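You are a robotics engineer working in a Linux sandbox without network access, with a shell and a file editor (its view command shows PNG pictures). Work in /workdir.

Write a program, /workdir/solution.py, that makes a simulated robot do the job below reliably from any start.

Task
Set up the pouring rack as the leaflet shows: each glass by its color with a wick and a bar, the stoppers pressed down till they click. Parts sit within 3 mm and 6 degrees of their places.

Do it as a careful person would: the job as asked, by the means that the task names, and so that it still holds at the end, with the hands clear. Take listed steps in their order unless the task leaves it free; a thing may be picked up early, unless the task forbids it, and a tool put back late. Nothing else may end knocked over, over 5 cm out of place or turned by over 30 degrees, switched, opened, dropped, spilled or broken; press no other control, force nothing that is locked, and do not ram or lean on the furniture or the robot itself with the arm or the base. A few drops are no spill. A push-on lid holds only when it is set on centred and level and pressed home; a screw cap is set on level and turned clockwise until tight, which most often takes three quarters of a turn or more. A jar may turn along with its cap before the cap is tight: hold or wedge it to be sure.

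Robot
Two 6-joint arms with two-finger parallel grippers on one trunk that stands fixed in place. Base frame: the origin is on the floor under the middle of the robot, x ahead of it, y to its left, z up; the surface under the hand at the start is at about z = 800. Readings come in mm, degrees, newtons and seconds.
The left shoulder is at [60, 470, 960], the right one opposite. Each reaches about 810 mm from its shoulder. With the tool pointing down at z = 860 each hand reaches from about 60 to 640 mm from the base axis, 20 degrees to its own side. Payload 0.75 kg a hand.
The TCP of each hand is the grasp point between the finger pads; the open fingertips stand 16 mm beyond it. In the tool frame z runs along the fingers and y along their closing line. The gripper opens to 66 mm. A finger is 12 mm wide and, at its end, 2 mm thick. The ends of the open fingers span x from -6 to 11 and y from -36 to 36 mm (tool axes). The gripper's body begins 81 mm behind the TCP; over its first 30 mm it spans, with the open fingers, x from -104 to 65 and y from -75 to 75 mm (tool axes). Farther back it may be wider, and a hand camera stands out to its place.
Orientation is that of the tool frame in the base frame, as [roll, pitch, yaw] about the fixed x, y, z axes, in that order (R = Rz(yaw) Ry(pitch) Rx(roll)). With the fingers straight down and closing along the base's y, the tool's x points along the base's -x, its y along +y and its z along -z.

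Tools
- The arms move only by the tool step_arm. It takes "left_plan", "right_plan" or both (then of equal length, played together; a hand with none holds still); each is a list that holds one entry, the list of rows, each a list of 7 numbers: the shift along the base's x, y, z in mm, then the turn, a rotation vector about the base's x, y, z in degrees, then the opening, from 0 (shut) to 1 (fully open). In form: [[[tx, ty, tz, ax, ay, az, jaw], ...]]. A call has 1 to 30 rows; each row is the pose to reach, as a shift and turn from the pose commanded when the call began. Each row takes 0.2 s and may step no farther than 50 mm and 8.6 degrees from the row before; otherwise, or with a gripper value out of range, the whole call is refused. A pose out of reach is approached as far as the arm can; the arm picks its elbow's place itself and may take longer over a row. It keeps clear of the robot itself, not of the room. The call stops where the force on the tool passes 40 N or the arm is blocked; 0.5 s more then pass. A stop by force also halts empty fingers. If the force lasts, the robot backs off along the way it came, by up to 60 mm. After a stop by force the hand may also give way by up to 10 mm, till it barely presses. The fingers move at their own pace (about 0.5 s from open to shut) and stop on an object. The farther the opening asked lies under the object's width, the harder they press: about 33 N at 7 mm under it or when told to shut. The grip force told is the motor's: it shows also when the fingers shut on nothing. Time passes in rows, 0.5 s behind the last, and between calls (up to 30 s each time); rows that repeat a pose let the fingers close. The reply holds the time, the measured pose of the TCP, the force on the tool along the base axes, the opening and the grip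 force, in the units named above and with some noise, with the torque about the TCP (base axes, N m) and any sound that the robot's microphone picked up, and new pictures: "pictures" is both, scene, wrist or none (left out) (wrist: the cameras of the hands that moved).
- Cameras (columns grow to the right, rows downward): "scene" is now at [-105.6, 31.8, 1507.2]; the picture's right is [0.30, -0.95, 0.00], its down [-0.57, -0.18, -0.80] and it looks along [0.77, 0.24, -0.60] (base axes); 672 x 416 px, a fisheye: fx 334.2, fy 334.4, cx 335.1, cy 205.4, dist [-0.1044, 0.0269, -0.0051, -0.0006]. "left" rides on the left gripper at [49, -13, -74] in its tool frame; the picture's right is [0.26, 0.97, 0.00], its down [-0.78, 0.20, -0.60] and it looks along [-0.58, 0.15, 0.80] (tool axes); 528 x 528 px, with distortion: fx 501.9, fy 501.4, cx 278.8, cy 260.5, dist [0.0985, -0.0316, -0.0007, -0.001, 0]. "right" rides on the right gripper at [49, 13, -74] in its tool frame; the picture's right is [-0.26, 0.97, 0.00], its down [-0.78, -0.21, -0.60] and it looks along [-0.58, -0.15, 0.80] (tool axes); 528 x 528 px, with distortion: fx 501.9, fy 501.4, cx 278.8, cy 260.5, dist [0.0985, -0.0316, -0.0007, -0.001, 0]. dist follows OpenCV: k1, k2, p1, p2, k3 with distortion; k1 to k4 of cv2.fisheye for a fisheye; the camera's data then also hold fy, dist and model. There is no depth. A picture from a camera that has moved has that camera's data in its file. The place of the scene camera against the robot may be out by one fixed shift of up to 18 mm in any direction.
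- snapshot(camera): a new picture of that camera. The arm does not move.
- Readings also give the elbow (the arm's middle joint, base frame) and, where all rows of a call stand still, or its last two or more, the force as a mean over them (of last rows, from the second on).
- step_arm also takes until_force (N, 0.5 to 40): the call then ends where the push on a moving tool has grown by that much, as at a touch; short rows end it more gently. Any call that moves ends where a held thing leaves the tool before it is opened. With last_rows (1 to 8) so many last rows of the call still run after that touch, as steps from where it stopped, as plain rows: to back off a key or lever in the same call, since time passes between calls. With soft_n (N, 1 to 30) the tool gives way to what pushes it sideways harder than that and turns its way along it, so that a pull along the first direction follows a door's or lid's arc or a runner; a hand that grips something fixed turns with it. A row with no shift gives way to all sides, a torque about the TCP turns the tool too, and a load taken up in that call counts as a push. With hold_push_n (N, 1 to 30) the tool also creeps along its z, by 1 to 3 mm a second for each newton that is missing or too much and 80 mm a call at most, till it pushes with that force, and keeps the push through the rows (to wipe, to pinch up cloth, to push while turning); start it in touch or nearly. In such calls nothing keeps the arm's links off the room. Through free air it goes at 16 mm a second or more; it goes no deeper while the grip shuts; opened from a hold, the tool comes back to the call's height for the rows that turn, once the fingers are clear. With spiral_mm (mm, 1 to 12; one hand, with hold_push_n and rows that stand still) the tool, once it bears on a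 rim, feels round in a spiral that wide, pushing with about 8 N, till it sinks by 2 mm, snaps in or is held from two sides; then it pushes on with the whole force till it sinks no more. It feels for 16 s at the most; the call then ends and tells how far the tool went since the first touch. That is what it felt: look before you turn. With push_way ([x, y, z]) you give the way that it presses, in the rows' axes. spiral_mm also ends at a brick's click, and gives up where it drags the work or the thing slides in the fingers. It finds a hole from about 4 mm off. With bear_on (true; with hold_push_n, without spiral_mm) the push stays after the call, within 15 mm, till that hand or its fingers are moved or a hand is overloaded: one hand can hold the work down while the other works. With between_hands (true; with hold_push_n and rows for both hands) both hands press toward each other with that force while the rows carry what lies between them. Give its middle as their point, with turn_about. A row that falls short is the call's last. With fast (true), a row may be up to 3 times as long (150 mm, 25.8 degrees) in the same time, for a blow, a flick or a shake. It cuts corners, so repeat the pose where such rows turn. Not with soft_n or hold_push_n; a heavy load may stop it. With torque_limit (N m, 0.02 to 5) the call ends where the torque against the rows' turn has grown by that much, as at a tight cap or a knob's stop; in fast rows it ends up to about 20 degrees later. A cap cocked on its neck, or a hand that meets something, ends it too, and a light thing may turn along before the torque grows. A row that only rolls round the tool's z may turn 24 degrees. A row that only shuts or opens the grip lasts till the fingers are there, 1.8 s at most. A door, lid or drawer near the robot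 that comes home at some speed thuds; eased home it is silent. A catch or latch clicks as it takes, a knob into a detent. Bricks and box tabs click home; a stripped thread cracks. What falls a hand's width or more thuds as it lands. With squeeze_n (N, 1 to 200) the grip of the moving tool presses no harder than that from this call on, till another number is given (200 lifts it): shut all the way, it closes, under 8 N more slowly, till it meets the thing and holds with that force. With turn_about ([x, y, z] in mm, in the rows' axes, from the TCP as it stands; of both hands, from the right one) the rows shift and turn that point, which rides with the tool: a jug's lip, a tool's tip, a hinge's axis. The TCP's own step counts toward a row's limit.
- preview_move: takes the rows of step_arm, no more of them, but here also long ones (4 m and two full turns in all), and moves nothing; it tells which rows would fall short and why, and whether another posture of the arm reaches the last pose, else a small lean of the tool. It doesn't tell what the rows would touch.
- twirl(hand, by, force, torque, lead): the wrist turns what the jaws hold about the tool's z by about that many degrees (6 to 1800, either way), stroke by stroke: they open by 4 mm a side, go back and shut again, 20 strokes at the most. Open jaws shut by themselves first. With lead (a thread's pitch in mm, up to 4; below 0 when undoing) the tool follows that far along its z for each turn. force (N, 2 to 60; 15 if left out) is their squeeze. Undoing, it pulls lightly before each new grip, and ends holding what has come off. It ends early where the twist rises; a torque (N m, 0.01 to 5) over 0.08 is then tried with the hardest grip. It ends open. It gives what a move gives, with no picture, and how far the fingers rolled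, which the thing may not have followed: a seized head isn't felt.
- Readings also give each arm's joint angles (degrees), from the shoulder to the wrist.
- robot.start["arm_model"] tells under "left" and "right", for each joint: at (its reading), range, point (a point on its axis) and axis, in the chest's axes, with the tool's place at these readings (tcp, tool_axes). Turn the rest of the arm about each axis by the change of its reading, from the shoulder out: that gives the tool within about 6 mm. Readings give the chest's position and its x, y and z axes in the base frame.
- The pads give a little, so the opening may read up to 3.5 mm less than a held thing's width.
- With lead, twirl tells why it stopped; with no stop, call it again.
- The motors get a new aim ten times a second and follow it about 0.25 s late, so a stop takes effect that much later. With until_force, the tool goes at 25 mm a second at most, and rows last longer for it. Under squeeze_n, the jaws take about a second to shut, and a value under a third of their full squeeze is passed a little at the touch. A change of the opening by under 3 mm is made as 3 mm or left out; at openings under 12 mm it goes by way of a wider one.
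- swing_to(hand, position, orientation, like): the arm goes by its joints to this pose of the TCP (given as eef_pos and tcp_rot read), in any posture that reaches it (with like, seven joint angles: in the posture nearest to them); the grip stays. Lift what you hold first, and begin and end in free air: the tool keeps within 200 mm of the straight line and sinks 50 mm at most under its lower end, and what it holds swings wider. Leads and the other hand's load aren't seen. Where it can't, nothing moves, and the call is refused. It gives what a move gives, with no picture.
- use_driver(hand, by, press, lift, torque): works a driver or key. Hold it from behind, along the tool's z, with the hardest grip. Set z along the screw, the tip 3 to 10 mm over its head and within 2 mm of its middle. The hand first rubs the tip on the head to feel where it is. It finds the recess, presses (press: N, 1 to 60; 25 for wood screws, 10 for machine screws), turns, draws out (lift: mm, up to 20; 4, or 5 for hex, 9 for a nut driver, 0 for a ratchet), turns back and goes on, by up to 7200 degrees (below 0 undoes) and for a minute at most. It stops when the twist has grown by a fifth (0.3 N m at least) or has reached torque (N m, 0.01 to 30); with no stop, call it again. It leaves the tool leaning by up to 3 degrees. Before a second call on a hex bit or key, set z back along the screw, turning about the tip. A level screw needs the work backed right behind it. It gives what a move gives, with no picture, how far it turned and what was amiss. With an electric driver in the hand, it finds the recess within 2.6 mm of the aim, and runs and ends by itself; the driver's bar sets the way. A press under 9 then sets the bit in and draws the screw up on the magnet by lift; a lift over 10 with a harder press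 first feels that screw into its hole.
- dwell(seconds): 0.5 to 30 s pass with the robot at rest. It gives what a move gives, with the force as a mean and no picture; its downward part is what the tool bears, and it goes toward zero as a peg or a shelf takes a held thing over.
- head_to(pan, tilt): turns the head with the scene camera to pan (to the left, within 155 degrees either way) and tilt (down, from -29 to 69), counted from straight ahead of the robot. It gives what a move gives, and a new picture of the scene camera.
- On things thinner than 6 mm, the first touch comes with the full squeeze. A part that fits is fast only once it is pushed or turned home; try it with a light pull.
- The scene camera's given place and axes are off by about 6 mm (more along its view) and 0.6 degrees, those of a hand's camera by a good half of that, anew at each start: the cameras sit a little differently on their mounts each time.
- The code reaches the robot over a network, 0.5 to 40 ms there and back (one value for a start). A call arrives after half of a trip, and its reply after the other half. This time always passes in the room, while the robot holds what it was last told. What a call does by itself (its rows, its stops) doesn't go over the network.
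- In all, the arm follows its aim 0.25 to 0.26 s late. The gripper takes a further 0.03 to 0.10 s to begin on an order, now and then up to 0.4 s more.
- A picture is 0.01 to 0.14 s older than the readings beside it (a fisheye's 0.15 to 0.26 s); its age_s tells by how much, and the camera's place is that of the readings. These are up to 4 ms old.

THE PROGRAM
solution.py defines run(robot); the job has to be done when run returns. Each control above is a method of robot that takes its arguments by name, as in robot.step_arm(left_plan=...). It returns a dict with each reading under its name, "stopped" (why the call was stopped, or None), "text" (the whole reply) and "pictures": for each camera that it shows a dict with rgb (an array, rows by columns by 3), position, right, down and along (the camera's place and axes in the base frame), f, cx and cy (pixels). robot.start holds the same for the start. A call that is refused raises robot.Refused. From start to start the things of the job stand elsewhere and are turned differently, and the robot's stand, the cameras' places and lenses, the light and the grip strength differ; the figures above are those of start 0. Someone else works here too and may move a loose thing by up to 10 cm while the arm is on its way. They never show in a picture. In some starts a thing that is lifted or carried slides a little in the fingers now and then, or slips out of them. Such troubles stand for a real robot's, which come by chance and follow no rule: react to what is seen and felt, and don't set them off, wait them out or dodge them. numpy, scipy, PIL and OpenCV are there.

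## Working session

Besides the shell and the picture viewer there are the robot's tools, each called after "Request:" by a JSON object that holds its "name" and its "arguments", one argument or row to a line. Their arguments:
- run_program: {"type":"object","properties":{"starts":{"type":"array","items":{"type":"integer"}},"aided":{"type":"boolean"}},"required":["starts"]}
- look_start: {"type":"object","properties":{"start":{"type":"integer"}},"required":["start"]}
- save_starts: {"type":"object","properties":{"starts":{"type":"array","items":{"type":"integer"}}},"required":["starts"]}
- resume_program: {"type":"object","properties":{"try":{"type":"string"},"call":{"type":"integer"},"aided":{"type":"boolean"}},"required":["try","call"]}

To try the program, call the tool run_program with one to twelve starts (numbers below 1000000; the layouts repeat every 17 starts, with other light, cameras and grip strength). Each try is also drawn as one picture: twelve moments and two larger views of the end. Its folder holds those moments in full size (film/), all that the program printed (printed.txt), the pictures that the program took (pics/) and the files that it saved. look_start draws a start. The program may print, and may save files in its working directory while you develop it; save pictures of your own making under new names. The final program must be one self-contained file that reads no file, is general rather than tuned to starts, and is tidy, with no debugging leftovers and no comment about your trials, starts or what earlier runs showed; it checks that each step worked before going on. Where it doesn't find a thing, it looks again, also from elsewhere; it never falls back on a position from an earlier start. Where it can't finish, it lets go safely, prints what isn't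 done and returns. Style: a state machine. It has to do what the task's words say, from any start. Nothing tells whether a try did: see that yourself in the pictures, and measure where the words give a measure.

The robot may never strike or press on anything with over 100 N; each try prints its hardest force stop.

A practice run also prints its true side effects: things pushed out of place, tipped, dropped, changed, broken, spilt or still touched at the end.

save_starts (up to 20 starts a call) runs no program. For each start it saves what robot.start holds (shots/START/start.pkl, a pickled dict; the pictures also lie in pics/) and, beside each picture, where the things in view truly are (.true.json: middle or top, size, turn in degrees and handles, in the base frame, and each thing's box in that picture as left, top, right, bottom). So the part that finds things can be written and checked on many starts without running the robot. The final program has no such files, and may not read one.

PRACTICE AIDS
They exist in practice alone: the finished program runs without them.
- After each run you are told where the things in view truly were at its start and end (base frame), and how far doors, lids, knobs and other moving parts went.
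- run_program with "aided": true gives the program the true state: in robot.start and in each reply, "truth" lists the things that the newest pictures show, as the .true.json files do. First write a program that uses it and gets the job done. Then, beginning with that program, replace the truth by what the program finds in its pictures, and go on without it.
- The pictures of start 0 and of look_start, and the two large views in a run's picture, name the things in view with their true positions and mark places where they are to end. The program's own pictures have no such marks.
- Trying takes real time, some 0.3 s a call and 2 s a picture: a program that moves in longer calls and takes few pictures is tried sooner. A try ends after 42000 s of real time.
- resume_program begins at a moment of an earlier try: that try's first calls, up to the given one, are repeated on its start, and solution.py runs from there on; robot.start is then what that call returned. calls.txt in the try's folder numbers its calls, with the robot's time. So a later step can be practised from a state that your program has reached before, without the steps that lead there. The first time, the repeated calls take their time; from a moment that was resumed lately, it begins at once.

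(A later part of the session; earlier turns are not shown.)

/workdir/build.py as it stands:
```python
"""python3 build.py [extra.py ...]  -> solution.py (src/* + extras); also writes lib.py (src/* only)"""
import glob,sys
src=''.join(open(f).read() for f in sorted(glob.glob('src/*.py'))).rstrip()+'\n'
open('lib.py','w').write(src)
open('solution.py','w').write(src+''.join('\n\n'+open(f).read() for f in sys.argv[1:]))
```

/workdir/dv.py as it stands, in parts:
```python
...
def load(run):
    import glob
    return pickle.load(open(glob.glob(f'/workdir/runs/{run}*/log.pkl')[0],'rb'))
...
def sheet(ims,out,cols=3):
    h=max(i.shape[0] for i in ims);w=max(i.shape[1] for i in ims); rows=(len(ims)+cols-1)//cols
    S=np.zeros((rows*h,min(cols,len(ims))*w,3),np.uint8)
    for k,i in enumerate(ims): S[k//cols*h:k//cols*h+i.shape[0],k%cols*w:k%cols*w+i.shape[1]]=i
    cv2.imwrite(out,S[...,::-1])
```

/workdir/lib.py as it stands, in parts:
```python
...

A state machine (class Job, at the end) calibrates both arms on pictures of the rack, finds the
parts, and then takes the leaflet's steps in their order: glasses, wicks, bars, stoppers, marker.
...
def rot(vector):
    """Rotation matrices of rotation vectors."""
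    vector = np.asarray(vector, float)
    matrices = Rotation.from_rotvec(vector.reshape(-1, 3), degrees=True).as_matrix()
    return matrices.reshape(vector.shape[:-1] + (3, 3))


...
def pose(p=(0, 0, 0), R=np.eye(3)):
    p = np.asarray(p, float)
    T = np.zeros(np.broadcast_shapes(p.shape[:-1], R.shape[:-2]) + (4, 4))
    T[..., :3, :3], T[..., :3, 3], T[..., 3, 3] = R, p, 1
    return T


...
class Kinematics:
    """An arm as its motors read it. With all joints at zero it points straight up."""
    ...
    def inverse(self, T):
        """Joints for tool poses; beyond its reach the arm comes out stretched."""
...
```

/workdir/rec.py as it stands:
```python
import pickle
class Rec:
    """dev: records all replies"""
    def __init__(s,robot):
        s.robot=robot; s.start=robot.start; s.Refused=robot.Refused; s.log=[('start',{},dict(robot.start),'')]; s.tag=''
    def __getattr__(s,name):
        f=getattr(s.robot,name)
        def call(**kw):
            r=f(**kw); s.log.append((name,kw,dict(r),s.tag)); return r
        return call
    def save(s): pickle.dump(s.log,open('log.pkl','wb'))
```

Request:
{"name": "run_program", "arguments": {
  "starts": [0],
  "aided": true
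}}

```text
start 0: the program ran to its end; ended at 508 s after 322 calls; force stops 0; side effects: none; picture: runs/009_start0/film.png
truly, at the start (base frame, mm): pouring rack middle [412.0, 20.0, 814.0], turned -94.0 degrees; pink votive glass middle [501.0, 218.0, 841.0], turned -75.0 degrees; wick bar middle [448.0, -131.0, 811.0], turned -94.0 degrees; teal votive glass middle [503.0, 462.0, 841.0], turned 114.0 degrees; votive wick middle [372.0, 366.0, 857.0], turned -89.0 degrees; wick bar middle [475.0, -205.0, 814.0], turned 0.0 degrees; yellow votive glass middle [468.0, 289.0, 841.0], turned -89.0 degrees; votive wick middle [373.0, 288.0, 857.0], turned -89.0 degrees; wick bar middle [530.0, -283.0, 814.0], turned -95.0 degrees; purple votive glass middle [501.0, 365.0, 841.0], turned -116.0 degrees; votive wick middle [374.0, 210.0, 857.0], turned -89.0 degrees; wick bar middle [489.0, -362.0, 814.0], turned -18.0 degrees; scent marker middle [411.0, -228.0, 857.0], turned 51.0 degrees; wick stopper middle [394.0, -164.0, 815.0], turned 47.0 degrees; wick stopper middle [362.0, -270.0, 815.0], turned -132.0 degrees; wick stopper middle [316.0, -324.0, 807.0], turned -59.0 degrees
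truly, at the end (base frame, mm): pouring rack middle [412.0, 20.0, 814.0], turned -94.0 degrees; pink votive glass middle [501.0, 218.0, 841.0], turned -75.0 degrees; votive wick middle [371.0, 444.0, 857.0], turned -89.0 degrees; wick bar middle [448.0, -131.0, 811.0], turned -94.0 degrees; teal votive glass middle [503.0, 462.0, 841.0], turned 114.0 degrees; votive wick middle [372.0, 366.0, 857.0], turned -89.0 degrees; wick bar middle [475.0, -205.0, 814.0], turned 0.0 degrees; yellow votive glass middle [468.0, 289.0, 841.0], turned -89.0 degrees; votive wick middle [373.0, 288.0, 857.0], turned -89.0 degrees; wick bar middle [530.0, -283.0, 814.0], turned -95.0 degrees; purple votive glass middle [501.0, 365.0, 841.0], turned -116.0 degrees; votive wick middle [374.0, 210.0, 857.0], turned -89.0 degrees; wick bar middle [489.0, -362.0, 814.0], turned -18.0 degrees; scent marker middle [411.0, -228.0, 857.0], turned 51.0 degrees; wick stopper middle [362.0, -270.0, 815.0], turned -132.0 degrees; wick stopper middle [316.0, -324.0, 807.0], turned -59.0 degrees
.86] [-5.68  1.8   5.18 -0.32 -1.08 -0.59]
settle [4.09 2.37 0.98 2.08 2.35 2.94] [-0.29  1.02 -1.98  0.22 -0.43  0.26]
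settle [4.25 2.79 2.7  1.98 2.02 2.24] [ 0.78  0.93 -1.64 -0.37 -0.21  0.32]
settle [2.22 1.5  1.61 3.15 1.51 3.03] [-1.57 -1.14 -0.02 -0.03 -0.49 -0.36]
settle [3.9  7.65 6.47 6.27 5.93 5.96] [-5.31 -1.36  7.93  0.59 -0.58  0.12]
settle [4.42 3.75 4.95 6.58 5.27 3.65] [ 0.96 -1.67  1.85  0.14  0.37 -0.22]
settle [2.29 1.04 1.87 2.94 6.91 6.67] [ 1.26 -2.79 -4.38  0.24  0.12 -0.12]
settle [2.91 2.81 3.07 2.46 2.93 4.35] [ 0.16  2.25  3.94 -0.54  0.53 -0.53]
settle [5.26 5.48 2.18 2.3  0.64 1.87] [-1.7   0.3   0.38  0.14  0.02 -0.14]
settle [2.84 1.55 2.21 2.77 2.02 2.22] [ 0.99 -1.74  1.02 -0.47  0.63 -0.17]
left 0 0.73 [  6.7  -14.01   4.52   0.14  -3.25  -2.39] arrive [-3.93  4.13  4.55 -0.23 -0.28  0.16]
left 1 0.87 [-2.05  0.33 -0.23  0.24 -0.16  0.12] arrive [ 1.13 -2.19 -1.83  0.13  0.5  -0.06]
left 2 0.82 [-0.45  1.09 -0.93  0.43  0.23 -0.09] arrive [ 0.89 -0.71 -1.17  0.06 -0.11 -0.1 ]
left 3 0.86 [ 0.31 -0.34  0.4   0.07 -0.04 -0.02] arrive [ 0.21  0.64  2.97 -0.06 -0.08  0.26]
left 4 0.78 [ 0.52  0.35 -0.07  0.17 -0.05  0.06] arrive [-1.57  1.15 -2.61 -0.22 -0.26 -0.22]
left 5 0.86 [ 0.1   0.07 -0.1  -0.04 -0.01  0.12] arrive [-0.79 -1.89  2.19  0.42 -0.03 -0.22]
cannot [-51.8   57.56  11.16 -18.6  108.22 -95.86] 37.13017619967759
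left 7 0.92 [ 0.28 -0.03  0.05  0.01  0.04  0.02] arrive [ 1.15 -0.86 -1.96 -0.26  0.1  -0.01]
left 8 0.71 [ 1.06  0.05  0.56  0.03 -0.17  0.06] arrive [ 3.79 -0.64  0.29 -0.13 -0.04  0.63]
left 9 0.80 [ 0.01 -1.4   0.27 -0.    0.    0.17] arrive [ 0.44 -0.55 -3.    0.25 -0.26  0.01]
cannot [-55.81  58.36  11.39   1.46 122.99  -2.75] 1.2622058755380412
settle [5.5  6.09 6.43 6.59 6.93 6.3 ] [ 3.62 -1.01  3.4   0.18  0.79  0.14]
settle [3.46 0.67 1.11 3.11 3.28 2.32] [ 0.25  0.47 -1.9  -0.14 -0.45 -0.14]
settle [2.02 2.7  4.03 4.91 3.04 4.85] [-1.84 -2.54  5.82  0.3  -0.3   0.12]
settle [3.93 7.12 6.66 5.87 6.04 7.26] [-7.09 -0.66  2.74 -0.46 -0.71  0.19]
settle [2.16 3.08 2.77 5.7  5.01 5.3 ] [ 0.22  0.73  3.93 -0.28 -0.02 -0.49]
settle [4.21 4.49 3.76 3.74 2.7  2.42] [ 0.42 -0.46  2.   -0.02  0.34  0.38]
settle [3.54 5.36 4.41 6.19 4.08 7.01] [6.91 0.48 6.02 0.02 1.97 0.6 ]
settle [2.73 3.76 3.7  2.72 4.54 3.47] [-1.47 -0.56  2.24 -0.1  -0.33  0.38]
settle [4.28 4.26 5.21 8.83 6.54 6.92] [-6.13 -1.2   3.41  0.28 -0.94  0.57]
settle [2.81 2.8  2.61 4.1  3.34 1.7 ] [-0.92  1.14  2.36 -0.14 -0.36 -0.35]
```

```bash
cd /workdir && cat > tmp/t2.py <<'E'
import sys; sys.path.insert(0,'/workdir')
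from dv import *
L=load(sys.argv[1]); st=L[0][2]; h=sys.argv[2]
K=Kinematics(st['arm_model'][h],np.array(st['chest position']))
rd=lambda r:pose(r[h+'_eef_pos'],Rotation.from_euler('xyz',r[h+'_tcp_rot'],degrees=True).as_matrix())
cmd=rd(st); q=K.inverse(cmd); a=q.copy()
for i,(n,kw,r,tag) in enumerate(L):
    if n=='step_arm' and h+'_plan' in kw:
        rows=np.array(kw[h+'_plan'][0]); row=rows[-1]; cmd=pose(cmd[:3,3]+row[:3],rot(row[3:6])@cmd[:3,:3])
        a1=K.inverse(cmd); q1=K.inverse(rd(r))
        if int(sys.argv[3])<=i<int(sys.argv[4]): print(i,len(rows),'da',a1-a,'dq',q1-q,'lag',q1-a1,'t %.1f'%r['clock'])
        a,q=a1,q1
E
python3 tmp/t2.py 009 right 38 110
```

```text
38 3 da [ 0.12  2.29  1.4   0.88 -0.87 -1.14] dq [ 0.02  1.08  0.68  0.82 -0.78 -0.46] lag [-0.53 -1.11  0.11  1.44  0.85 -1.41] t 65.9
40 7 da [ -0.13 -11.98 -12.8   -0.32  22.56   0.34] dq [ -0.11 -10.1  -12.88  -0.42  22.77   0.69] lag [-0.51  0.77  0.04  1.34  1.05 -1.07] t 67.9
41 20 da [ -9.76   3.91   3.69  26.19 -15.43 112.52] dq [ -8.45   2.39   3.21  22.38 -15.96 115.61] lag [ 0.8  -0.74 -0.44 -2.48  0.53  2.02] t 72.4
42 4 da [-0.87  0.11  0.47  2.56 -1.76 11.26] dq [-0.76  0.53  0.03  2.34 -1.38 11.42] lag [ 0.92 -0.32 -0.88 -2.7   0.91  2.19] t 73.7
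43 10 da [ -0.27   8.51   8.02  10.25 -14.09 -14.15] dq [ -0.31   7.87   8.44   8.96 -14.63 -12.04] lag [ 0.88 -0.97 -0.47 -3.99  0.36  4.3 ] t 76.3
44 3 da [ 0.19  0.35 -1.31  0.49  0.2  -0.26] dq [ 0.02  0.55 -0.84  0.53  0.26 -0.26] lag [ 0.7  -0.77 -0.   -3.96  0.43  4.3 ] t 77.4
45 3 da [ 0.1  -1.77  1.95 -0.11 -0.39 -0.11] dq [-0.02 -0.54  1.15 -0.04 -0.08  0.02] lag [ 0.58  0.47 -0.8  -3.89  0.74  4.42] t 78.5
46 3 da [ 0.17  1.95 -1.67  0.06 -0.13 -0.01] dq [-0.02  0.72 -0.68  0.51 -0.34 -0.4 ] lag [ 0.4  -0.77  0.18 -3.45  0.54  4.03] t 79.7
47 3 da [ 0.05 -1.97  1.5  -0.97  0.72  1.19] dq [ 0.07 -0.71  0.78 -0.66  0.47  0.29] lag [ 0.42  0.49 -0.54 -3.15  0.29  3.14] t 80.8
48 3 da [-0.02  1.93 -1.75  0.75 -0.86 -0.  ] dq [-0.01  0.71 -0.96  0.46 -0.57  0.5 ] lag [ 0.43 -0.73  0.24 -3.43  0.57  3.64] t 81.9
49 3 da [ 0.02 -1.95  1.65 -0.91  0.88 -1.13] dq [-0.06 -0.88  1.04 -0.37  0.52 -0.97] lag [ 0.35  0.34 -0.36 -2.89  0.21  3.81] t 83.0
51 6 da [ -0.19  -9.14  -9.67 -10.37  14.92  14.64] dq [-0.02 -8.77 -9.55 -9.8  16.02 13.01] lag [ 0.52  0.71 -0.24 -2.33  1.3   2.18] t 84.8
52 20 da [   8.87    0.37    0.35  -28.11    1.79 -115.18] dq [   7.58   -0.29    0.69  -24.31    1.18 -118.18] lag [-0.76  0.05  0.11  1.47  0.68 -0.82] t 89.4
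53 20 da [   7.52   -1.14    2.38  -24.96   -1.76 -117.3 ] dq [   8.02   -0.27    0.28  -25.16    1.01 -117.6 ] lag [-0.27  0.92 -2.    1.27  3.46 -1.11] t 93.9
54 4 da [  0.63  -0.05   0.05  -2.19   0.04 -12.03] dq [  0.78   0.08  -0.07  -2.7    0.21 -11.77] lag [-0.12  1.04 -2.13  0.76  3.63 -0.85] t 95.2
55 11 da [  0.    11.54   8.08 -10.29 -16.03  14.85] dq [  0.06  10.44   8.77  -8.69 -16.4   12.86] lag [-0.06 -0.06 -1.44  2.36  3.26 -2.84] t 98.0
56 3 da [-0.28 -2.92  0.24 -0.04  1.24 -0.62] dq [-0.02 -1.62  0.26 -0.62  0.86  0.32] lag [ 0.19  1.24 -1.42  1.79  2.88 -1.9 ] t 99.1
57 3 da [-0.15  1.96 -0.92  1.02 -0.81 -0.75] dq [-0.02  0.73 -0.58  1.39 -0.29 -0.83] lag [ 0.32  0.01 -1.09  2.16  3.39 -1.98] t 100.2
58 3 da [-0.01 -2.    1.35 -1.47  0.7   1.31] dq [-0.11 -0.64  0.65 -1.35  0.23  0.74] lag [ 0.22  1.37 -1.79  2.27  2.92 -2.56] t 101.4
59 3 da [ 0.43  1.86 -1.36  0.99 -0.72 -1.15] dq [ 0.04  0.46 -0.72  1.04 -0.03 -0.66] lag [-0.17 -0.03 -1.15  2.32  3.62 -2.07] t 102.5
60 3 da [ 0.07 -1.8   1.79 -1.2  -0.07  1.29] dq [ 0.08 -0.71  1.36 -1.21 -0.47  0.76] lag [-0.16  1.05 -1.58  2.31  3.22 -2.6 ] t 103.6
61 3 da [-0.08  2.08 -2.    1.28  0.96 -1.36] dq [ 0.05  0.88 -1.1   0.77  0.56 -0.35] lag [-0.04 -0.15 -0.68  1.8   2.82 -1.59] t 104.8
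63 6 da [ -0.18 -11.08  -8.63  10.67  15.23 -14.45] dq [ -0.11  -9.04  -9.79   9.58  16.05 -13.78] lag [ 0.04  1.89 -1.85  0.72  3.64 -0.92] t 106.5
64 22 da [  9.3  -28.13  27.46  26.77  12.52 120.68] dq [  8.02 -30.19  28.33  27.24  10.31 120.  ] lag [-1.24 -0.18 -0.98  1.19  1.43 -1.59] t 111.5
65 13 da [  0.05  17.16  13.48  -1.21 -29.69   0.06] dq [  0.12  15.62  14.04  -0.33 -29.09  -1.03] lag [-1.17 -1.72 -0.42  2.07  2.03 -2.68] t 114.6
66 3 da [-0.15 -2.77  0.25  0.73  0.86  1.54] dq [ 0.   -2.11  0.4   0.26  0.49  1.8 ] lag [-1.02 -1.06 -0.27  1.61  1.66 -2.42] t 115.7
67 3 da [-0.2   2.5  -1.41 -0.21 -0.79 -1.78] dq [ 0.04  1.79 -0.46 -0.08 -1.03 -1.44] lag [-0.78 -1.77  0.68  1.74  1.42 -2.08] t 116.9
68 3 da [-0.13 -2.4   1.51  0.28  1.36  1.11] dq [-0.08 -1.71  0.79 -0.06  1.27  0.93] lag [-0.73 -1.08 -0.05  1.41  1.33 -2.25] t 118.0
69 3 da [-0.03  2.39 -1.74  0.04 -0.99 -1.28] dq [ 0.11  1.96 -1.26 -0.01 -0.66 -0.51] lag [-0.59 -1.51  0.43  1.35  1.66 -1.48] t 119.1
70 3 da [-0.07 -2.65  2.    0.15  0.73 -0.02] dq [-0.25 -2.19  1.27  0.59  0.53 -0.78] lag [-0.77 -1.05 -0.3   1.79  1.46 -2.24] t 120.3
71 3 da [ 0.42  2.67 -1.78 -1.02 -0.8   1.6 ] dq [ 0.04  1.85 -0.63 -0.57 -1.03  0.73] lag [-1.15 -1.87  0.85  2.25  1.24 -3.12] t 121.4
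73 8 da [ -0.26 -16.97 -14.41   0.5   30.3   -0.9 ] dq [ -0.23 -15.25 -15.21  -0.42  30.34   0.85] lag [-1.11 -0.14  0.04  1.33  1.28 -1.37] t 123.6
74 15 da [  4.4   16.08 -13.28   2.47   9.11  72.71] dq [  5.55  15.35 -12.98   0.7    8.19  74.35] lag [ 0.03 -0.88  0.34 -0.44  0.35  0.27] t 127.1
75 12 da [ -0.01  10.69  13.37  -0.94 -23.79   0.21] dq [  0.12   9.84  13.34  -0.89 -23.71   0.17] lag [ 0.17 -1.73  0.31 -0.39  0.44  0.24] t 130.1
76 3 da [-0.45  0.28 -1.93  0.86  1.19  0.14] dq [-0.07  0.56 -1.53  0.56  1.23  0.53] lag [ 0.55 -1.45  0.71 -0.7   0.48  0.62] t 131.2
77 3 da [-0.04 -1.8   2.   -0.72 -1.3  -1.17] dq [-0.28 -1.13  1.53 -0.3  -1.28 -1.3 ] lag [ 0.31 -0.77  0.24 -0.28  0.5   0.49] t 132.3
78 3 da [ 0.54  2.47 -1.98  0.65  1.27  1.65] dq [ 0.28  1.54 -1.13  0.26  0.85  1.57] lag [ 0.04 -1.71  1.1  -0.67  0.08  0.41] t 133.4
79 3 da [-0.18 -2.23  1.61 -0.69 -0.87 -1.41] dq [ 0.08 -1.12  0.64 -0.37 -0.42 -1.15] lag [ 0.3  -0.6   0.13 -0.34  0.53  0.67] t 134.6
80 3 da [-0.33  2.07 -1.49  0.74  0.82  1.25] dq [-0.33  0.85 -0.51  0.59  0.51  0.67] lag [ 0.31 -1.82  1.11 -0.48  0.23  0.09] t 135.7
81 3 da [ 0.56 -1.97  1.48 -0.92 -0.97 -0.93] dq [ 0.35 -1.05  0.78 -1.12 -0.91 -0.12] lag [ 0.1  -0.9   0.41 -0.68  0.29  0.9 ] t 136.8
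83 7 da [ -0.17 -11.48 -13.12   0.41  23.97   0.11] dq [ -0.04 -11.08 -12.93   0.46  24.    -0.03] lag [ 0.23 -0.5   0.6  -0.63  0.31  0.76] t 138.8
84 18 da [-22.23  -9.8   17.4   31.55 -23.71  41.36] dq [-21.38  -9.64  15.66  29.   -22.92  43.73] lag [ 1.09 -0.33 -1.14 -3.18  1.1   3.14] t 143.0
85 11 da [  0.77  15.82  10.27  18.96 -19.12 -25.04] dq [  0.48  14.33  10.89  17.35 -19.9  -22.51] lag [ 0.79 -1.82 -0.52 -4.78  0.32  5.66] t 145.7
86 3 da [-0.21 -2.72  0.19 -0.5  -0.19  1.14] dq [-0.07 -2.08  0.19 -0.55 -0.14  0.98] lag [ 0.93 -1.18 -0.52 -4.83  0.38  5.51] t 146.8
87 3 da [ 0.14  2.6  -0.86  0.78  0.05 -1.17] dq [ 0.02  1.92  0.07  1.39 -0.57 -1.14] lag [ 0.81 -1.87  0.41 -4.22 -0.25  5.54] t 147.9
88 3 da [ 0.02 -2.57 -0.57 -1.54  1.1   1.51] dq [ 0.11 -1.62 -0.74 -1.57  0.92  1.55] lag [ 0.91 -0.92  0.23 -4.26 -0.43  5.58] t 149.1
89 3 da [-0.42  2.5   1.7   1.23 -0.97 -1.94] dq [ 0.02  1.51  0.83  0.75 -0.6  -1.37] lag [ 1.35 -1.91 -0.64 -4.73 -0.06  6.15] t 150.2
90 3 da [-0.12 -2.51 -1.35 -0.69  0.83  1.34] dq [-0.25 -1.77 -0.56 -0.65  0.78  0.66] lag [ 1.22 -1.16  0.16 -4.69 -0.11  5.47] t 151.3
91 3 da [ 0.45  2.75  1.42  1.2  -1.15 -1.29] dq [-0.04  1.96  0.85  1.61 -0.92 -1.68] lag [ 0.73 -1.96 -0.41 -4.28  0.12  5.08] t 152.5
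93 7 da [ -0.33 -16.85 -12.6  -21.09  21.1   27.36] dq [ -0.11 -15.18 -12.54 -19.32  21.86  25.09] lag [ 0.95 -0.29 -0.35 -2.52  0.88  2.81] t 154.4
94 20 da [  15.82   -0.42    1.73  -33.05   -0.69 -112.47] dq [  13.4    -0.62    1.63  -28.44   -0.23 -117.26] lag [-1.48 -0.48 -0.46  2.09  1.34 -1.98] t 159.0
95 22 da [  11.96   -1.53    2.26  -27.27   -1.66 -118.53] dq [  13.44   -0.44    0.76  -28.31    0.28 -117.09] lag [ 0.    0.6  -1.95  1.06  3.28 -0.55] t 163.9
96 11 da [  0.16  16.79  10.36 -20.58 -20.23  26.3 ] dq [  0.09  15.16  10.57 -16.91 -20.18  21.69] lag [-0.06 -1.03 -1.74  4.72  3.33 -5.15] t 166.7
97 3 da [ 0.05 -2.82  0.47 -0.23  0.92  0.44] dq [-0.12 -1.92  0.41 -0.45  0.51  0.75] lag [-0.22 -0.13 -1.81  4.5   2.92 -4.84] t 167.8
98 3 da [ 0.14  2.41 -0.06  0.58 -0.84 -1.01] dq [ 0.02  1.74  0.17  0.08 -0.75 -0.37] lag [-0.34 -0.8  -1.57  4.    3.   -4.2 ] t 168.9
99 3 da [ 0.17 -2.65 -1.3   0.14  1.18  0.86] dq [ 0.14 -1.81 -0.63  0.06  1.05  0.82] lag [-0.37  0.05 -0.9   3.92  2.87 -4.25] t 170.1
100 3 da [-0.08  2.6   1.55 -0.27 -1.17 -1.31] dq [ 0.16  1.7   0.8   0.02 -0.92 -1.3 ] lag [-0.13 -0.84 -1.66  4.21  3.12 -4.25] t 171.2
101 3 da [-0.44 -2.56 -1.47 -0.16  1.07  1.39] dq [ 0.01 -1.56 -0.76 -0.52  0.84  1.32] lag [ 0.32  0.15 -0.94  3.85  2.89 -4.32] t 172.3
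102 3 da [-0.21  2.46  1.52  0.6  -1.11 -1.36] dq [-0.47  1.69  0.8   0.89 -1.16 -1.34] lag [ 0.06 -0.62 -1.66  4.14  2.84 -4.29] t 173.4
104 7 da [ -0.08 -17.18 -13.22  21.13  22.29 -27.08] dq [ -0.03 -15.79 -12.77  17.69  22.61 -23.57] lag [ 0.1   0.77 -1.21  0.7   3.16 -0.78] t 175.4
105 16 da [-17.84  11.82 -13.29  28.66  19.92  38.12] dq [-18.35  11.36 -13.02  28.72  19.33  37.67] lag [-0.41  0.31 -0.93  0.76  2.56 -1.22] t 179.2
106 12 da [  0.22  11.18  13.77  -1.19 -24.96   1.19] dq [ -0.12  10.21  13.59  -0.55 -24.22   0.31] lag [-0.75 -0.66 -1.12  1.4   3.3  -2.1 ] t 182.1
107 3 da [ 0.35  0.17 -1.87  0.6   0.83  0.22] dq [ 0.31  0.28 -1.11 -0.06  0.49  0.9 ] lag [-0.79 -0.55 -0.37  0.74  2.96 -1.42] t 183.2
108 3 da [-0.5  -1.19  1.65  0.2  -0.92 -1.47] dq [-0.33 -0.24  0.88  0.48 -0.99 -1.29] lag [-0.61  0.4  -1.14  1.02  2.89 -1.25] t 184.4
109 3 da [ 0.5   1.28 -1.66 -0.83  1.38  1.44] dq [ 0.27  0.32 -1.02 -0.77  1.43  1.33] lag [-0.84 -0.57 -0.49  1.08  2.93 -1.35] t 185.5
```

```bash
cd /workdir && cat > tmp/t3.py <<'E'
import sys; sys.path.insert(0,'/workdir')
from dv import *
L=load('008'); st=L[0][1]; h='right'
K=Kinematics(st['arm_model'][h],np.array(st['chest position']))
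rd=lambda r:pose(r[h+'_eef_pos'],Rotation.from_euler('xyz',r[h+'_tcp_rot'],degrees=True).as_matrix())
T0=None
for t,r,cm in L:
    if t=='dw': T0=rd(r); c0=cm[h]; q0=K.inverse(T0)
    if T0 is not None and t in('a0','a2','zero','wigglez'): print(t,(cm[h]-c0)[:3,3],(rd(r)-T0)[:3,3],K.inverse(rd(r))-q0)
E
python3 tmp/t3.py; tail -30 runs/007_start15/solution.py
```

```text
a0 [0.2 0.  0. ] [0.2 0.  0. ] [-0.02  0.03 -0.05  0.    0.03 -0.01]
a0 [0.4 0.  0. ] [0.3 0.  0.1] [-0.02  0.04 -0.09  0.    0.05 -0.01]
a0 [0.6 0.  0. ] [0.4 0.1 0.2] [-0.03  0.07 -0.16 -0.    0.09 -0.  ]
a0 [0.8 0.  0. ] [0.5 0.1 0.3] [-0.05  0.02 -0.07  0.07 -0.04 -0.08]
a0 [1. 0. 0.] [0.7 0.2 0.2] [-0.06  0.07 -0.13  0.08 -0.02 -0.08]
a0 [1.2 0.  0. ] [0.8 0.2 0.7] [-0.06  0.07 -0.22  0.06  0.08 -0.07]
a0 [1.4 0.  0. ] [1.1 0.6 0.4] [-0.06  0.19 -0.38  0.06  0.11 -0.05]
a0 [1.6 0.  0. ] [1.5 0.6 0.5] [-0.09  0.25 -0.5   0.06  0.17 -0.07]
a0 [1.8 0.  0. ] [1.8 0.9 0.1] [-0.09  0.36 -0.61  0.06  0.18 -0.07]
a0 [2. 0. 0.] [2.1 1.3 0.7] [-0.09  0.45 -0.88  0.03  0.35 -0.01]
a0 [2.2 0.  0. ] [2.7 1.2 0. ] [-0.13  0.61 -1.06 -0.01  0.47 -0.03]
a0 [2.4 0.  0. ] [2.8 1.2 0.1] [-0.14  0.62 -1.1  -0.01  0.5  -0.03]
a0 [2.6 0.  0. ] [2.9 1.2 0.1] [-0.16  0.58 -0.99  0.07  0.35 -0.11]
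a0 [2.8 0.  0. ] [3.  1.2 0.1] [-0.17  0.59 -1.02  0.07  0.36 -0.11]
a0 [3. 0. 0.] [3.1 1.2 0.2] [-0.18  0.61 -1.06  0.07  0.39 -0.11]
a0 [3.2 0.  0. ] [3.2 1.2 0.2] [-0.19  0.62 -1.08  0.07  0.4  -0.12]
a0 [3.4 0.  0. ] [3.2 1.2 0.2] [-0.19  0.62 -1.08  0.07  0.4  -0.12]
a0 [3.6 0.  0. ] [3.4 1.2 0.3] [-0.22  0.59 -1.02  0.15  0.29 -0.2 ]
a0 [3.8 0.  0. ] [ 4.1  0.6 -0.2] [-0.31  0.67 -1.1   0.14  0.4  -0.27]
a0 [4. 0. 0.] [ 4.5  0.9 -0.7] [-0.32  0.81 -1.23  0.15  0.4  -0.28]
a0 [4.2 0.  0. ] [ 4.2  0.9 -0.4] [-0.29  0.75 -1.19  0.13  0.41 -0.25]
a0 [4.4 0.  0. ] [4.6 1.2 0. ] [-0.3   0.84 -1.43  0.11  0.55 -0.22]
a0 [4.2 0.  0. ] [4.7 1.3 0.1] [-0.3   0.87 -1.5   0.11  0.59 -0.21]
a0 [4. 0. 0.] [4.8 1.7 0.1] [-0.28  0.96 -1.65  0.08  0.65 -0.16]
a0 [3.8 0.  0. ] [4.9 1.7 0. ] [-0.29  0.98 -1.66  0.09  0.65 -0.17]
a0 [3.6 0.  0. ] [5.3 1.9 0.1] [-0.3   0.92 -1.52  0.11  0.34 -0.22]
a0 [3.4 0.  0. ] [5.3 1.9 0. ] [-0.3   0.92 -1.51  0.12  0.32 -0.22]
a0 [3.2 0.  0. ] [ 5.3  1.8 -0.1] [-0.29  0.97 -1.6   0.05  0.46 -0.17]
a0 [3. 0. 0.] [ 5.7  1.8 -0.2] [-0.34  0.98 -1.56  0.14  0.33 -0.27]
a0 [2.8 0.  0. ] [ 5.3  1.1 -2. ] [-0.35  1.   -1.32  0.13  0.28 -0.24]
a0 [2.6 0.  0. ] [ 5.3  1.  -2.1] [-0.36  0.99 -1.28  0.14  0.25 -0.25]
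a0 [2.4 0.  0. ] [ 5.3  1.  -2.2] [-0.36  0.99 -1.26  0.14  0.24 -0.26]
a0 [2.2 0.  0. ] [ 5.3  0.9 -2.3] [-0.36  0.98 -1.22  0.15  0.21 -0.28]
a0 [2. 0. 0.] [ 5.2  0.9 -2.4] [-0.36  0.97 -1.18  0.15  0.18 -0.27]
a0 [1.8 0.  0. ] [ 5.2  0.8 -2.5] [-0.36  0.95 -1.14  0.16  0.15 -0.29]
a0 [1.6 0.  0. ] [ 5.2  0.5 -2.7] [-0.39  0.91 -1.03  0.19  0.09 -0.34]
a0 [1.4 0.  0. ] [ 4.7  0.3 -3.7] [-0.38  0.93 -0.9   0.26  0.08 -0.41]
a0 [1.2 0.  0. ] [ 4.7  0.3 -3.7] [-0.38  0.93 -0.9   0.26  0.08 -0.41]
a0 [1. 0. 0.] [ 5.   0.5 -3.6] [-0.37  0.92 -0.87  0.21 -0.08 -0.37]
a0 [0.8 0.  0. ] [ 4.9  0.4 -3.7] [-0.37  0.89 -0.8   0.21 -0.12 -0.38]
a0 [0.6 0.  0. ] [ 4.9  0.4 -3.8] [-0.36  0.95 -0.92  0.14  0.03 -0.31]
a0 [0.4 0.  0. ] [ 4.8  0.3 -3.9] [-0.36  0.92 -0.85  0.14 -0.01 -0.32]
a0 [0.2 0.  0. ] [ 4.8  0.3 -3.9] [-0.36  0.92 -0.85  0.14 -0.01 -0.32]
a0 [0. 0. 0.] [ 4.8  0.3 -3.9] [-0.36  0.92 -0.85  0.14 -0.01 -0.32]
a2 [0.  0.  0.2] [ 4.7  0.2 -3.9] [-0.36  0.89 -0.79  0.15 -0.04 -0.33]
a2 [0.  0.  0.4] [ 4.7  0.2 -3.9] [-0.36  0.89 -0.79  0.15 -0.04 -0.33]
a2 [0.  0.  0.6] [ 4.7  0.2 -4. ] [-0.34  0.88 -0.76  0.09 -0.09 -0.2 ]
a2 [0.  0.  0.8] [ 4.7  0.2 -4. ] [-0.34  0.88 -0.76  0.09 -0.09 -0.2 ]
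a2 [0. 0. 1.] [ 4.5  0.  -4.1] [-0.37  0.85 -0.68  0.23 -0.08 -0.32]
a2 [0.  0.  1.2] [ 4.5  0.  -4.1] [-0.36  0.91 -0.82  0.15  0.08 -0.24]
a2 [0.  0.  1.4] [ 4.5  0.  -4.1] [-0.36  0.91 -0.82  0.15  0.08 -0.24]
a2 [0.  0.  1.6] [ 4.5 -0.1 -4.1] [-0.37  0.89 -0.79  0.16  0.07 -0.26]
a2 [0.  0.  1.8] [ 4.2 -0.3 -4. ] [-0.34  0.87 -0.79  0.08  0.19 -0.19]
a2 [0. 0. 2.] [ 4.2 -0.3 -4. ] [-0.34  0.87 -0.79  0.08  0.19 -0.19]
a2 [0.  0.  2.2] [ 4.2 -0.3 -3.9] [-0.34  0.86 -0.81  0.08  0.2  -0.18]
a2 [0.  0.  2.4] [ 4.1 -0.4 -3.9] [-0.34  0.83 -0.75  0.08  0.18 -0.19]
a2 [0.  0.  2.6] [ 4.1 -0.4 -3.9] [-0.34  0.83 -0.75  0.08  0.18 -0.19]
a2 [0.  0.  2.8] [ 4.  -0.4 -3.9] [-0.34  0.82 -0.72  0.08  0.17 -0.18]
a2 [0. 0. 3.] [ 4.  -0.5 -3.9] [-0.34  0.8  -0.69  0.08  0.16 -0.19]
a2 [0.  0.  3.2] [ 3.9 -0.5 -3.9] [-0.35  0.8  -0.69  0.14  0.18 -0.32]
a2 [0.  0.  3.4] [ 3.9 -0.5 -3.9] [-0.35  0.8  -0.69  0.14  0.18 -0.32]
a2 [0.  0.  3.6] [ 3.7 -1.  -4.3] [-0.35  0.82 -0.71  0.02  0.36 -0.25]
a2 [0.  0.  3.8] [ 3.6 -1.  -4.2] [-0.34  0.8  -0.7   0.02  0.36 -0.23]
a2 [0. 0. 4.] [ 3.3 -1.3 -4.3] [-0.36  0.79 -0.7   0.08  0.51 -0.28]
a2 [0.  0.  4.2] [ 3.3 -1.2 -4.1] [-0.35  0.8  -0.76  0.06  0.55 -0.26]
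a2 [0.  0.  4.4] [ 3.2 -1.3 -4.1] [-0.35  0.77 -0.7   0.07  0.53 -0.27]
a2 [0.  0.  4.2] [ 3.2 -1.3 -3.9] [-0.35  0.76 -0.72  0.06  0.56 -0.26]
a2 [0. 0. 4.] [ 3.2 -1.2 -3.4] [-0.34  0.76 -0.81  0.04  0.65 -0.22]
a2 [0.  0.  3.8] [ 3.2 -1.1 -3.2] [-0.35  0.78 -0.89  0.09  0.73 -0.33]
a2 [0.  0.  3.6] [ 3.3 -1.1 -3. ] [-0.36  0.79 -0.95  0.09  0.77 -0.33]
a2 [0.  0.  3.4] [ 3.3 -1.1 -2.9] [-0.36  0.78 -0.96  0.08  0.79 -0.33]
a2 [0.  0.  3.2] [ 3.3 -1.1 -2.7] [-0.34  0.69 -0.8   0.03  0.59 -0.29]
a2 [0. 0. 3.] [ 3.3 -1.1 -2.5] [-0.34  0.68 -0.82  0.03  0.62 -0.28]
a2 [0.  0.  2.8] [ 3.3 -1.  -2.4] [-0.33  0.69 -0.86  0.02  0.64 -0.26]
a2 [0.  0.  2.6] [ 3.3 -1.  -2.4] [-0.33  0.69 -0.86  0.02  0.64 -0.26]
a2 [0.  0.  2.4] [ 3.5 -0.8 -2.2] [-0.35  0.69 -0.87  0.08  0.56 -0.31]
a2 [0.  0.  2.2] [ 3.6 -0.9 -2.1] [-0.36  0.69 -0.88  0.09  0.58 -0.33]
a2 [0. 0. 2.] [ 4.  -0.5 -1.8] [-0.35  0.66 -0.82  0.1   0.33 -0.33]
a2 [0.  0.  1.8] [ 4.  -0.5 -1.8] [-0.35  0.66 -0.82  0.1   0.33 -0.33]
a2 [0.  0.  1.6] [ 4.  -0.5 -1.8] [-0.35  0.66 -0.82  0.1   0.33 -0.33]
a2 [0.  0.  1.4] [ 4.  -0.5 -1.8] [-0.35  0.66 -0.82  0.1   0.33 -0.33]
a2 [0.  0.  1.2] [ 4.  -0.5 -1.8] [-0.35  0.66 -0.82  0.1   0.33 -0.33]
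a2 [0. 0. 1.] [ 4.2 -0.2 -1.7] [-0.33  0.64 -0.79  0.03  0.17 -0.28]
a2 [0.  0.  0.8] [ 4.1 -0.2 -1.7] [-0.32  0.63 -0.76  0.03  0.16 -0.27]
a2 [0.  0.  0.6] [ 4.5  0.  -1.8] [-0.33  0.65 -0.76  0.05  0.02 -0.21]
a2 [0.  0.  0.4] [ 4.4  0.  -1.9] [-0.32  0.64 -0.72  0.05 -0.01 -0.21]
a2 [0.  0.  0.2] [ 4.4 -0.1 -2. ] [-0.33  0.63 -0.68  0.06 -0.04 -0.23]
a2 [0. 0. 0.] [ 4.4 -0.1 -2. ] [-0.33  0.63 -0.68  0.06 -0.04 -0.23]
zero [0. 0. 0.] [ 4.6 -0.8 -5.4] [-0.46  1.01 -0.8   0.27  0.24 -0.33]
zero [0. 0. 0.] [ 4.6 -0.8 -5.4] [-0.46  1.01 -0.8   0.27  0.24 -0.33]
zero [0. 0. 0.] [ 4.5 -0.8 -5.3] [-0.45  0.99 -0.78  0.26  0.24 -0.32]
zero [0. 0. 0.] [ 4.5 -0.7 -5.3] [-0.41  0.97 -0.76  0.14  0.17 -0.21]
zero [0. 0. 0.] [ 4.4 -0.7 -5.3] [-0.4   0.96 -0.73  0.13  0.16 -0.2 ]
zero [0. 0. 0.] [ 4.4 -0.7 -5.2] [-0.4   0.95 -0.74  0.13  0.18 -0.2 ]
zero [0. 0. 0.] [ 4.3 -0.7 -5.2] [-0.39  0.94 -0.72  0.13  0.16 -0.19]
zero [0. 0. 0.] [ 4.3 -0.6 -5.2] [-0.39  0.9  -0.61  0.2   0.02 -0.25]
wigglez [0. 0. 0.] [ 5.7 -1.3 -4.6] [-0.39  0.89 -0.75 -0.38  0.03  0.04]
wigglez [0. 0. 0.] [ 5.5 -1.6 -4.8] [-0.38  0.88 -0.72 -0.44  0.1   0.07]
wigglez [0. 0. 0.] [ 5.1 -1.9 -5.3] [-0.39  0.87 -0.65 -0.37  0.18  0.01]
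wigglez [0. 0. 0.] [ 4.9 -2.  -5.2] [-0.38  0.82 -0.58 -0.37  0.16  0.02]
wigglez [0. 0. 0.] [ 4.8 -2.1 -5.2] [-0.37  0.85 -0.66 -0.44  0.29  0.08]
wigglez [0. 0. 0.] [ 5.1 -1.7 -4.9] [-0.35  0.8  -0.57 -0.44  0.03  0.08]
wigglez [0. 0. 0.] [ 4.8 -1.9 -5. ] [-0.37  0.82 -0.61 -0.39  0.18  0.04]
wigglez [0. 0. 0.] [ 5.1 -1.5 -4.5] [-0.34  0.82 -0.68 -0.46  0.11  0.13]
        q=np.array(q,float)
        for i in range(20):
            F,Jm=s.fk(q,True); e=np.r_[T[:3,3]-F[:3,3],logr(T[:3,:3]@F[:3,:3].T)]
            q+=np.linalg.solve(Jm,e)
            if np.abs(e).max()<1e-5:break
        return q
def run(robot):
    b=Bot(robot)
    try: go(robot,b)
    finally: b.save()
def go(robot,b):
    rng=np.random.default_rng(1)
    K={h:Kin(robot.start['arm_model'][h],np.array([0,0,960.])) for h in b.cmd}
    def q_of(h): return np.array(b.r[h+'_joint angles'])[J]
    def aim(h,q,tag,hold=0):
        C=b.cmd[h]; T=K[h].fk(q)
        b.rows(h,[list(T[:3,3]-C[:3,3])+list(logr(T[:3,:3]@C[:3,:3].T))+[1]]*(1+hold),tag=tag)
        b.log[-1][1].pop('truth',None); b.log[-1][1]['aim']=q
    b.swing('left',pose(down(),[230,400,1100]))
    h='right'
    b.swing(h,pose(down(70,30),[440,0,960]))
    q0=K[h].ik(b.cmd[h],q_of(h))
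    for j,(amp,st) in enumerate([(1,.05),(2.4,.15),(2,.1),(1.4,.1),(1.4,.1),(1.5,.15)]):
        n=int(round(amp/st))
        for i in list(range(1,n+1))+list(range(n-1,-n-1,-1))+list(range(-n+1,1)):
            q=q0.copy(); q[j]+=i*st; aim(h,q,f'j{j}')
    for k in range(12):
        q=q0+rng.uniform(-1.3,1.3,6); aim(h,q,'big')
        for i in range(3): b.keep('dw',robot.dwell(seconds=.5))
    b.save()
```

```bash
cd /workdir
cat > tmp/t4.py <<'E'
import sys; sys.path.insert(0,'/workdir')
from dv import *
L=load(sys.argv[1]); ims=[]
for i,(n,kw,r,tag) in enumerate(L):
    if tag in sys.argv[2].split(',') or n in sys.argv[2].split(','):
        for p in r['pictures'].values():
            im=p['rgb'].copy(); cv2.putText(im,f"{i} {tag} {r.get('width','')}",(4,14),0,.5,(255,255,0),1); ims.append(im)
sheet(ims,sys.argv[3],int(sys.argv[4]) if len(sys.argv)>4 else 3)
E
python3 tmp/t4.py 009 finger tmp/m.png; python3 tmp/t4.py 009 head_to,leaflet tmp/m2.png 2
```

```text
(no output)
```

View /workdir/tmp/m.png

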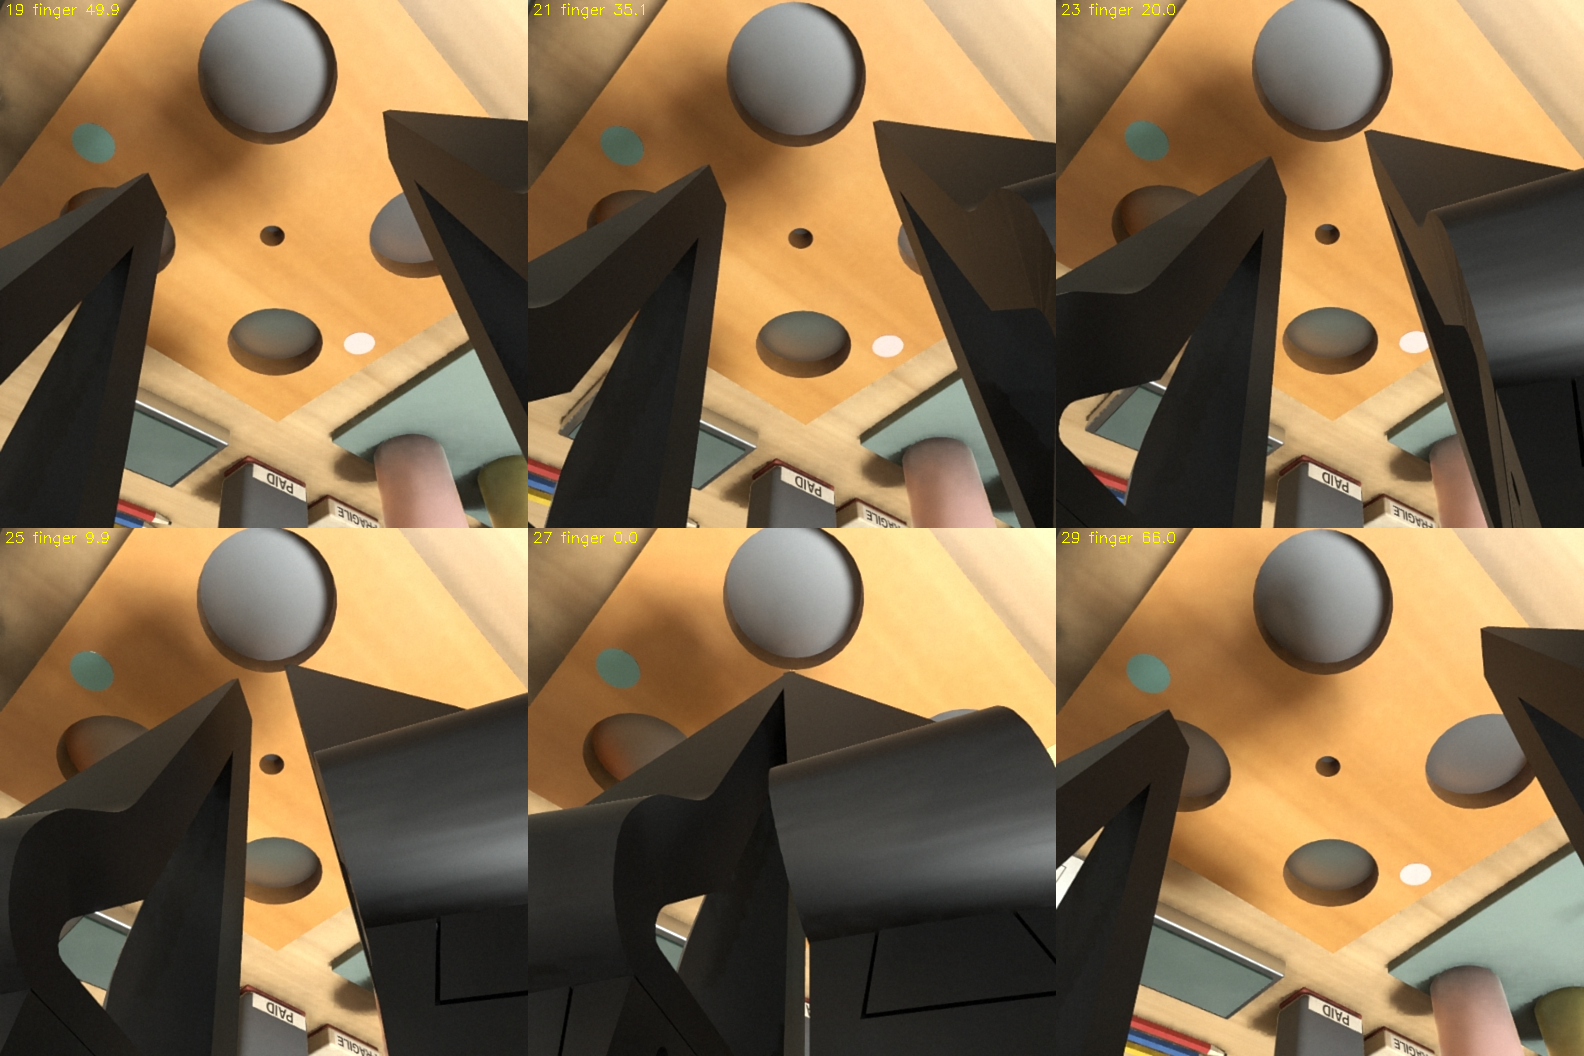

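View /workdir/tmp/m2.png

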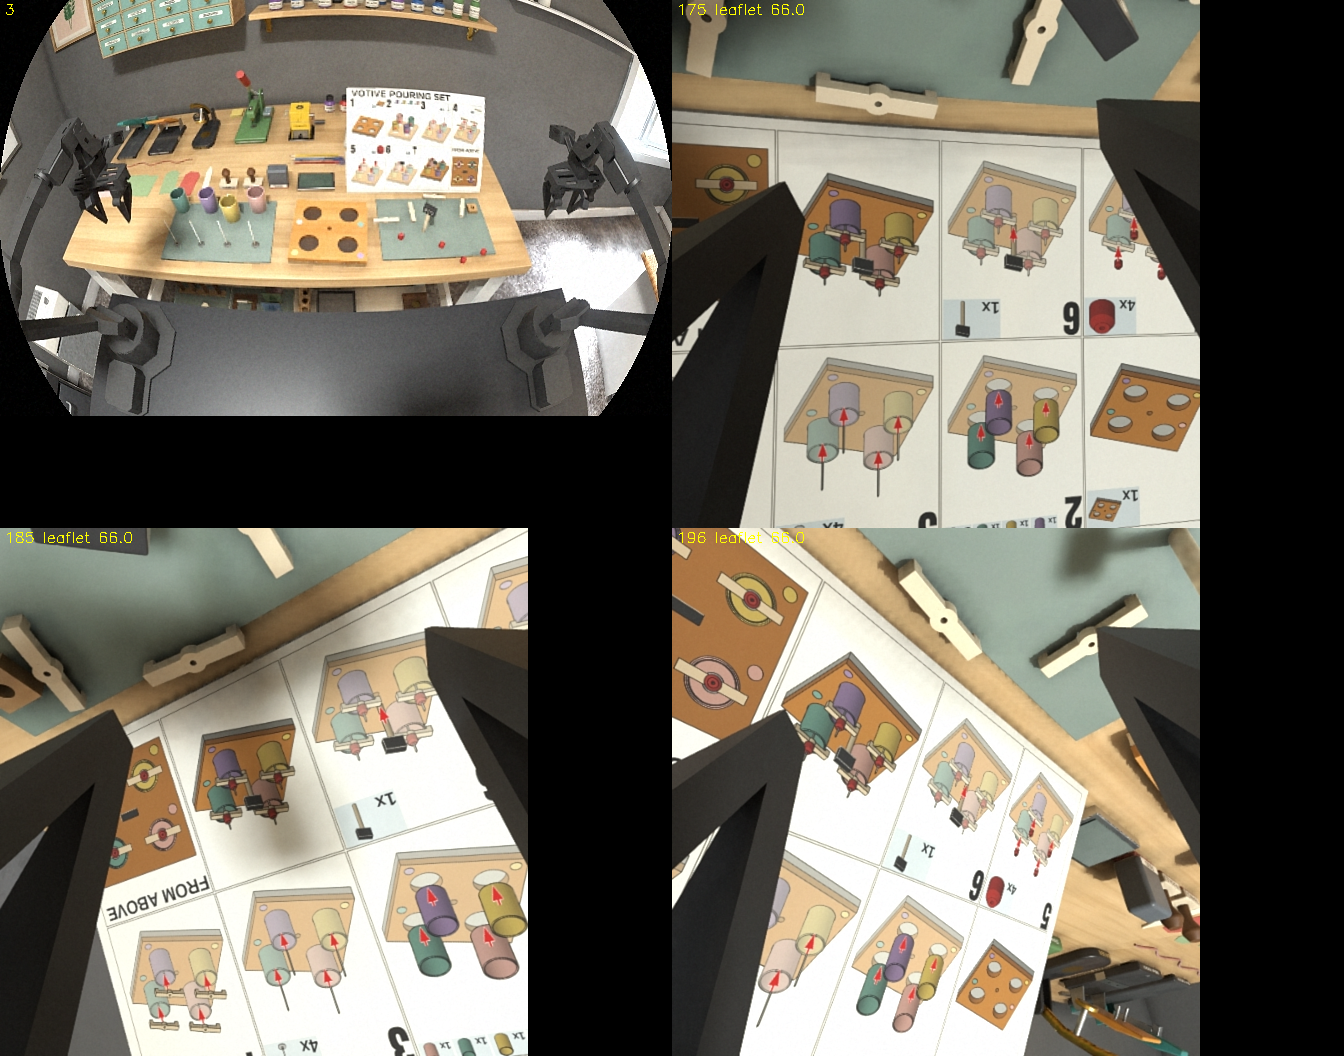

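```bash
cd /workdir && python3 tmp/t4.py 009 bar,stopper,marker tmp/m.png 4; python3 tmp/t4.py 009 glass,wick tmp/m2.png 4
```

```text
(no output)
```

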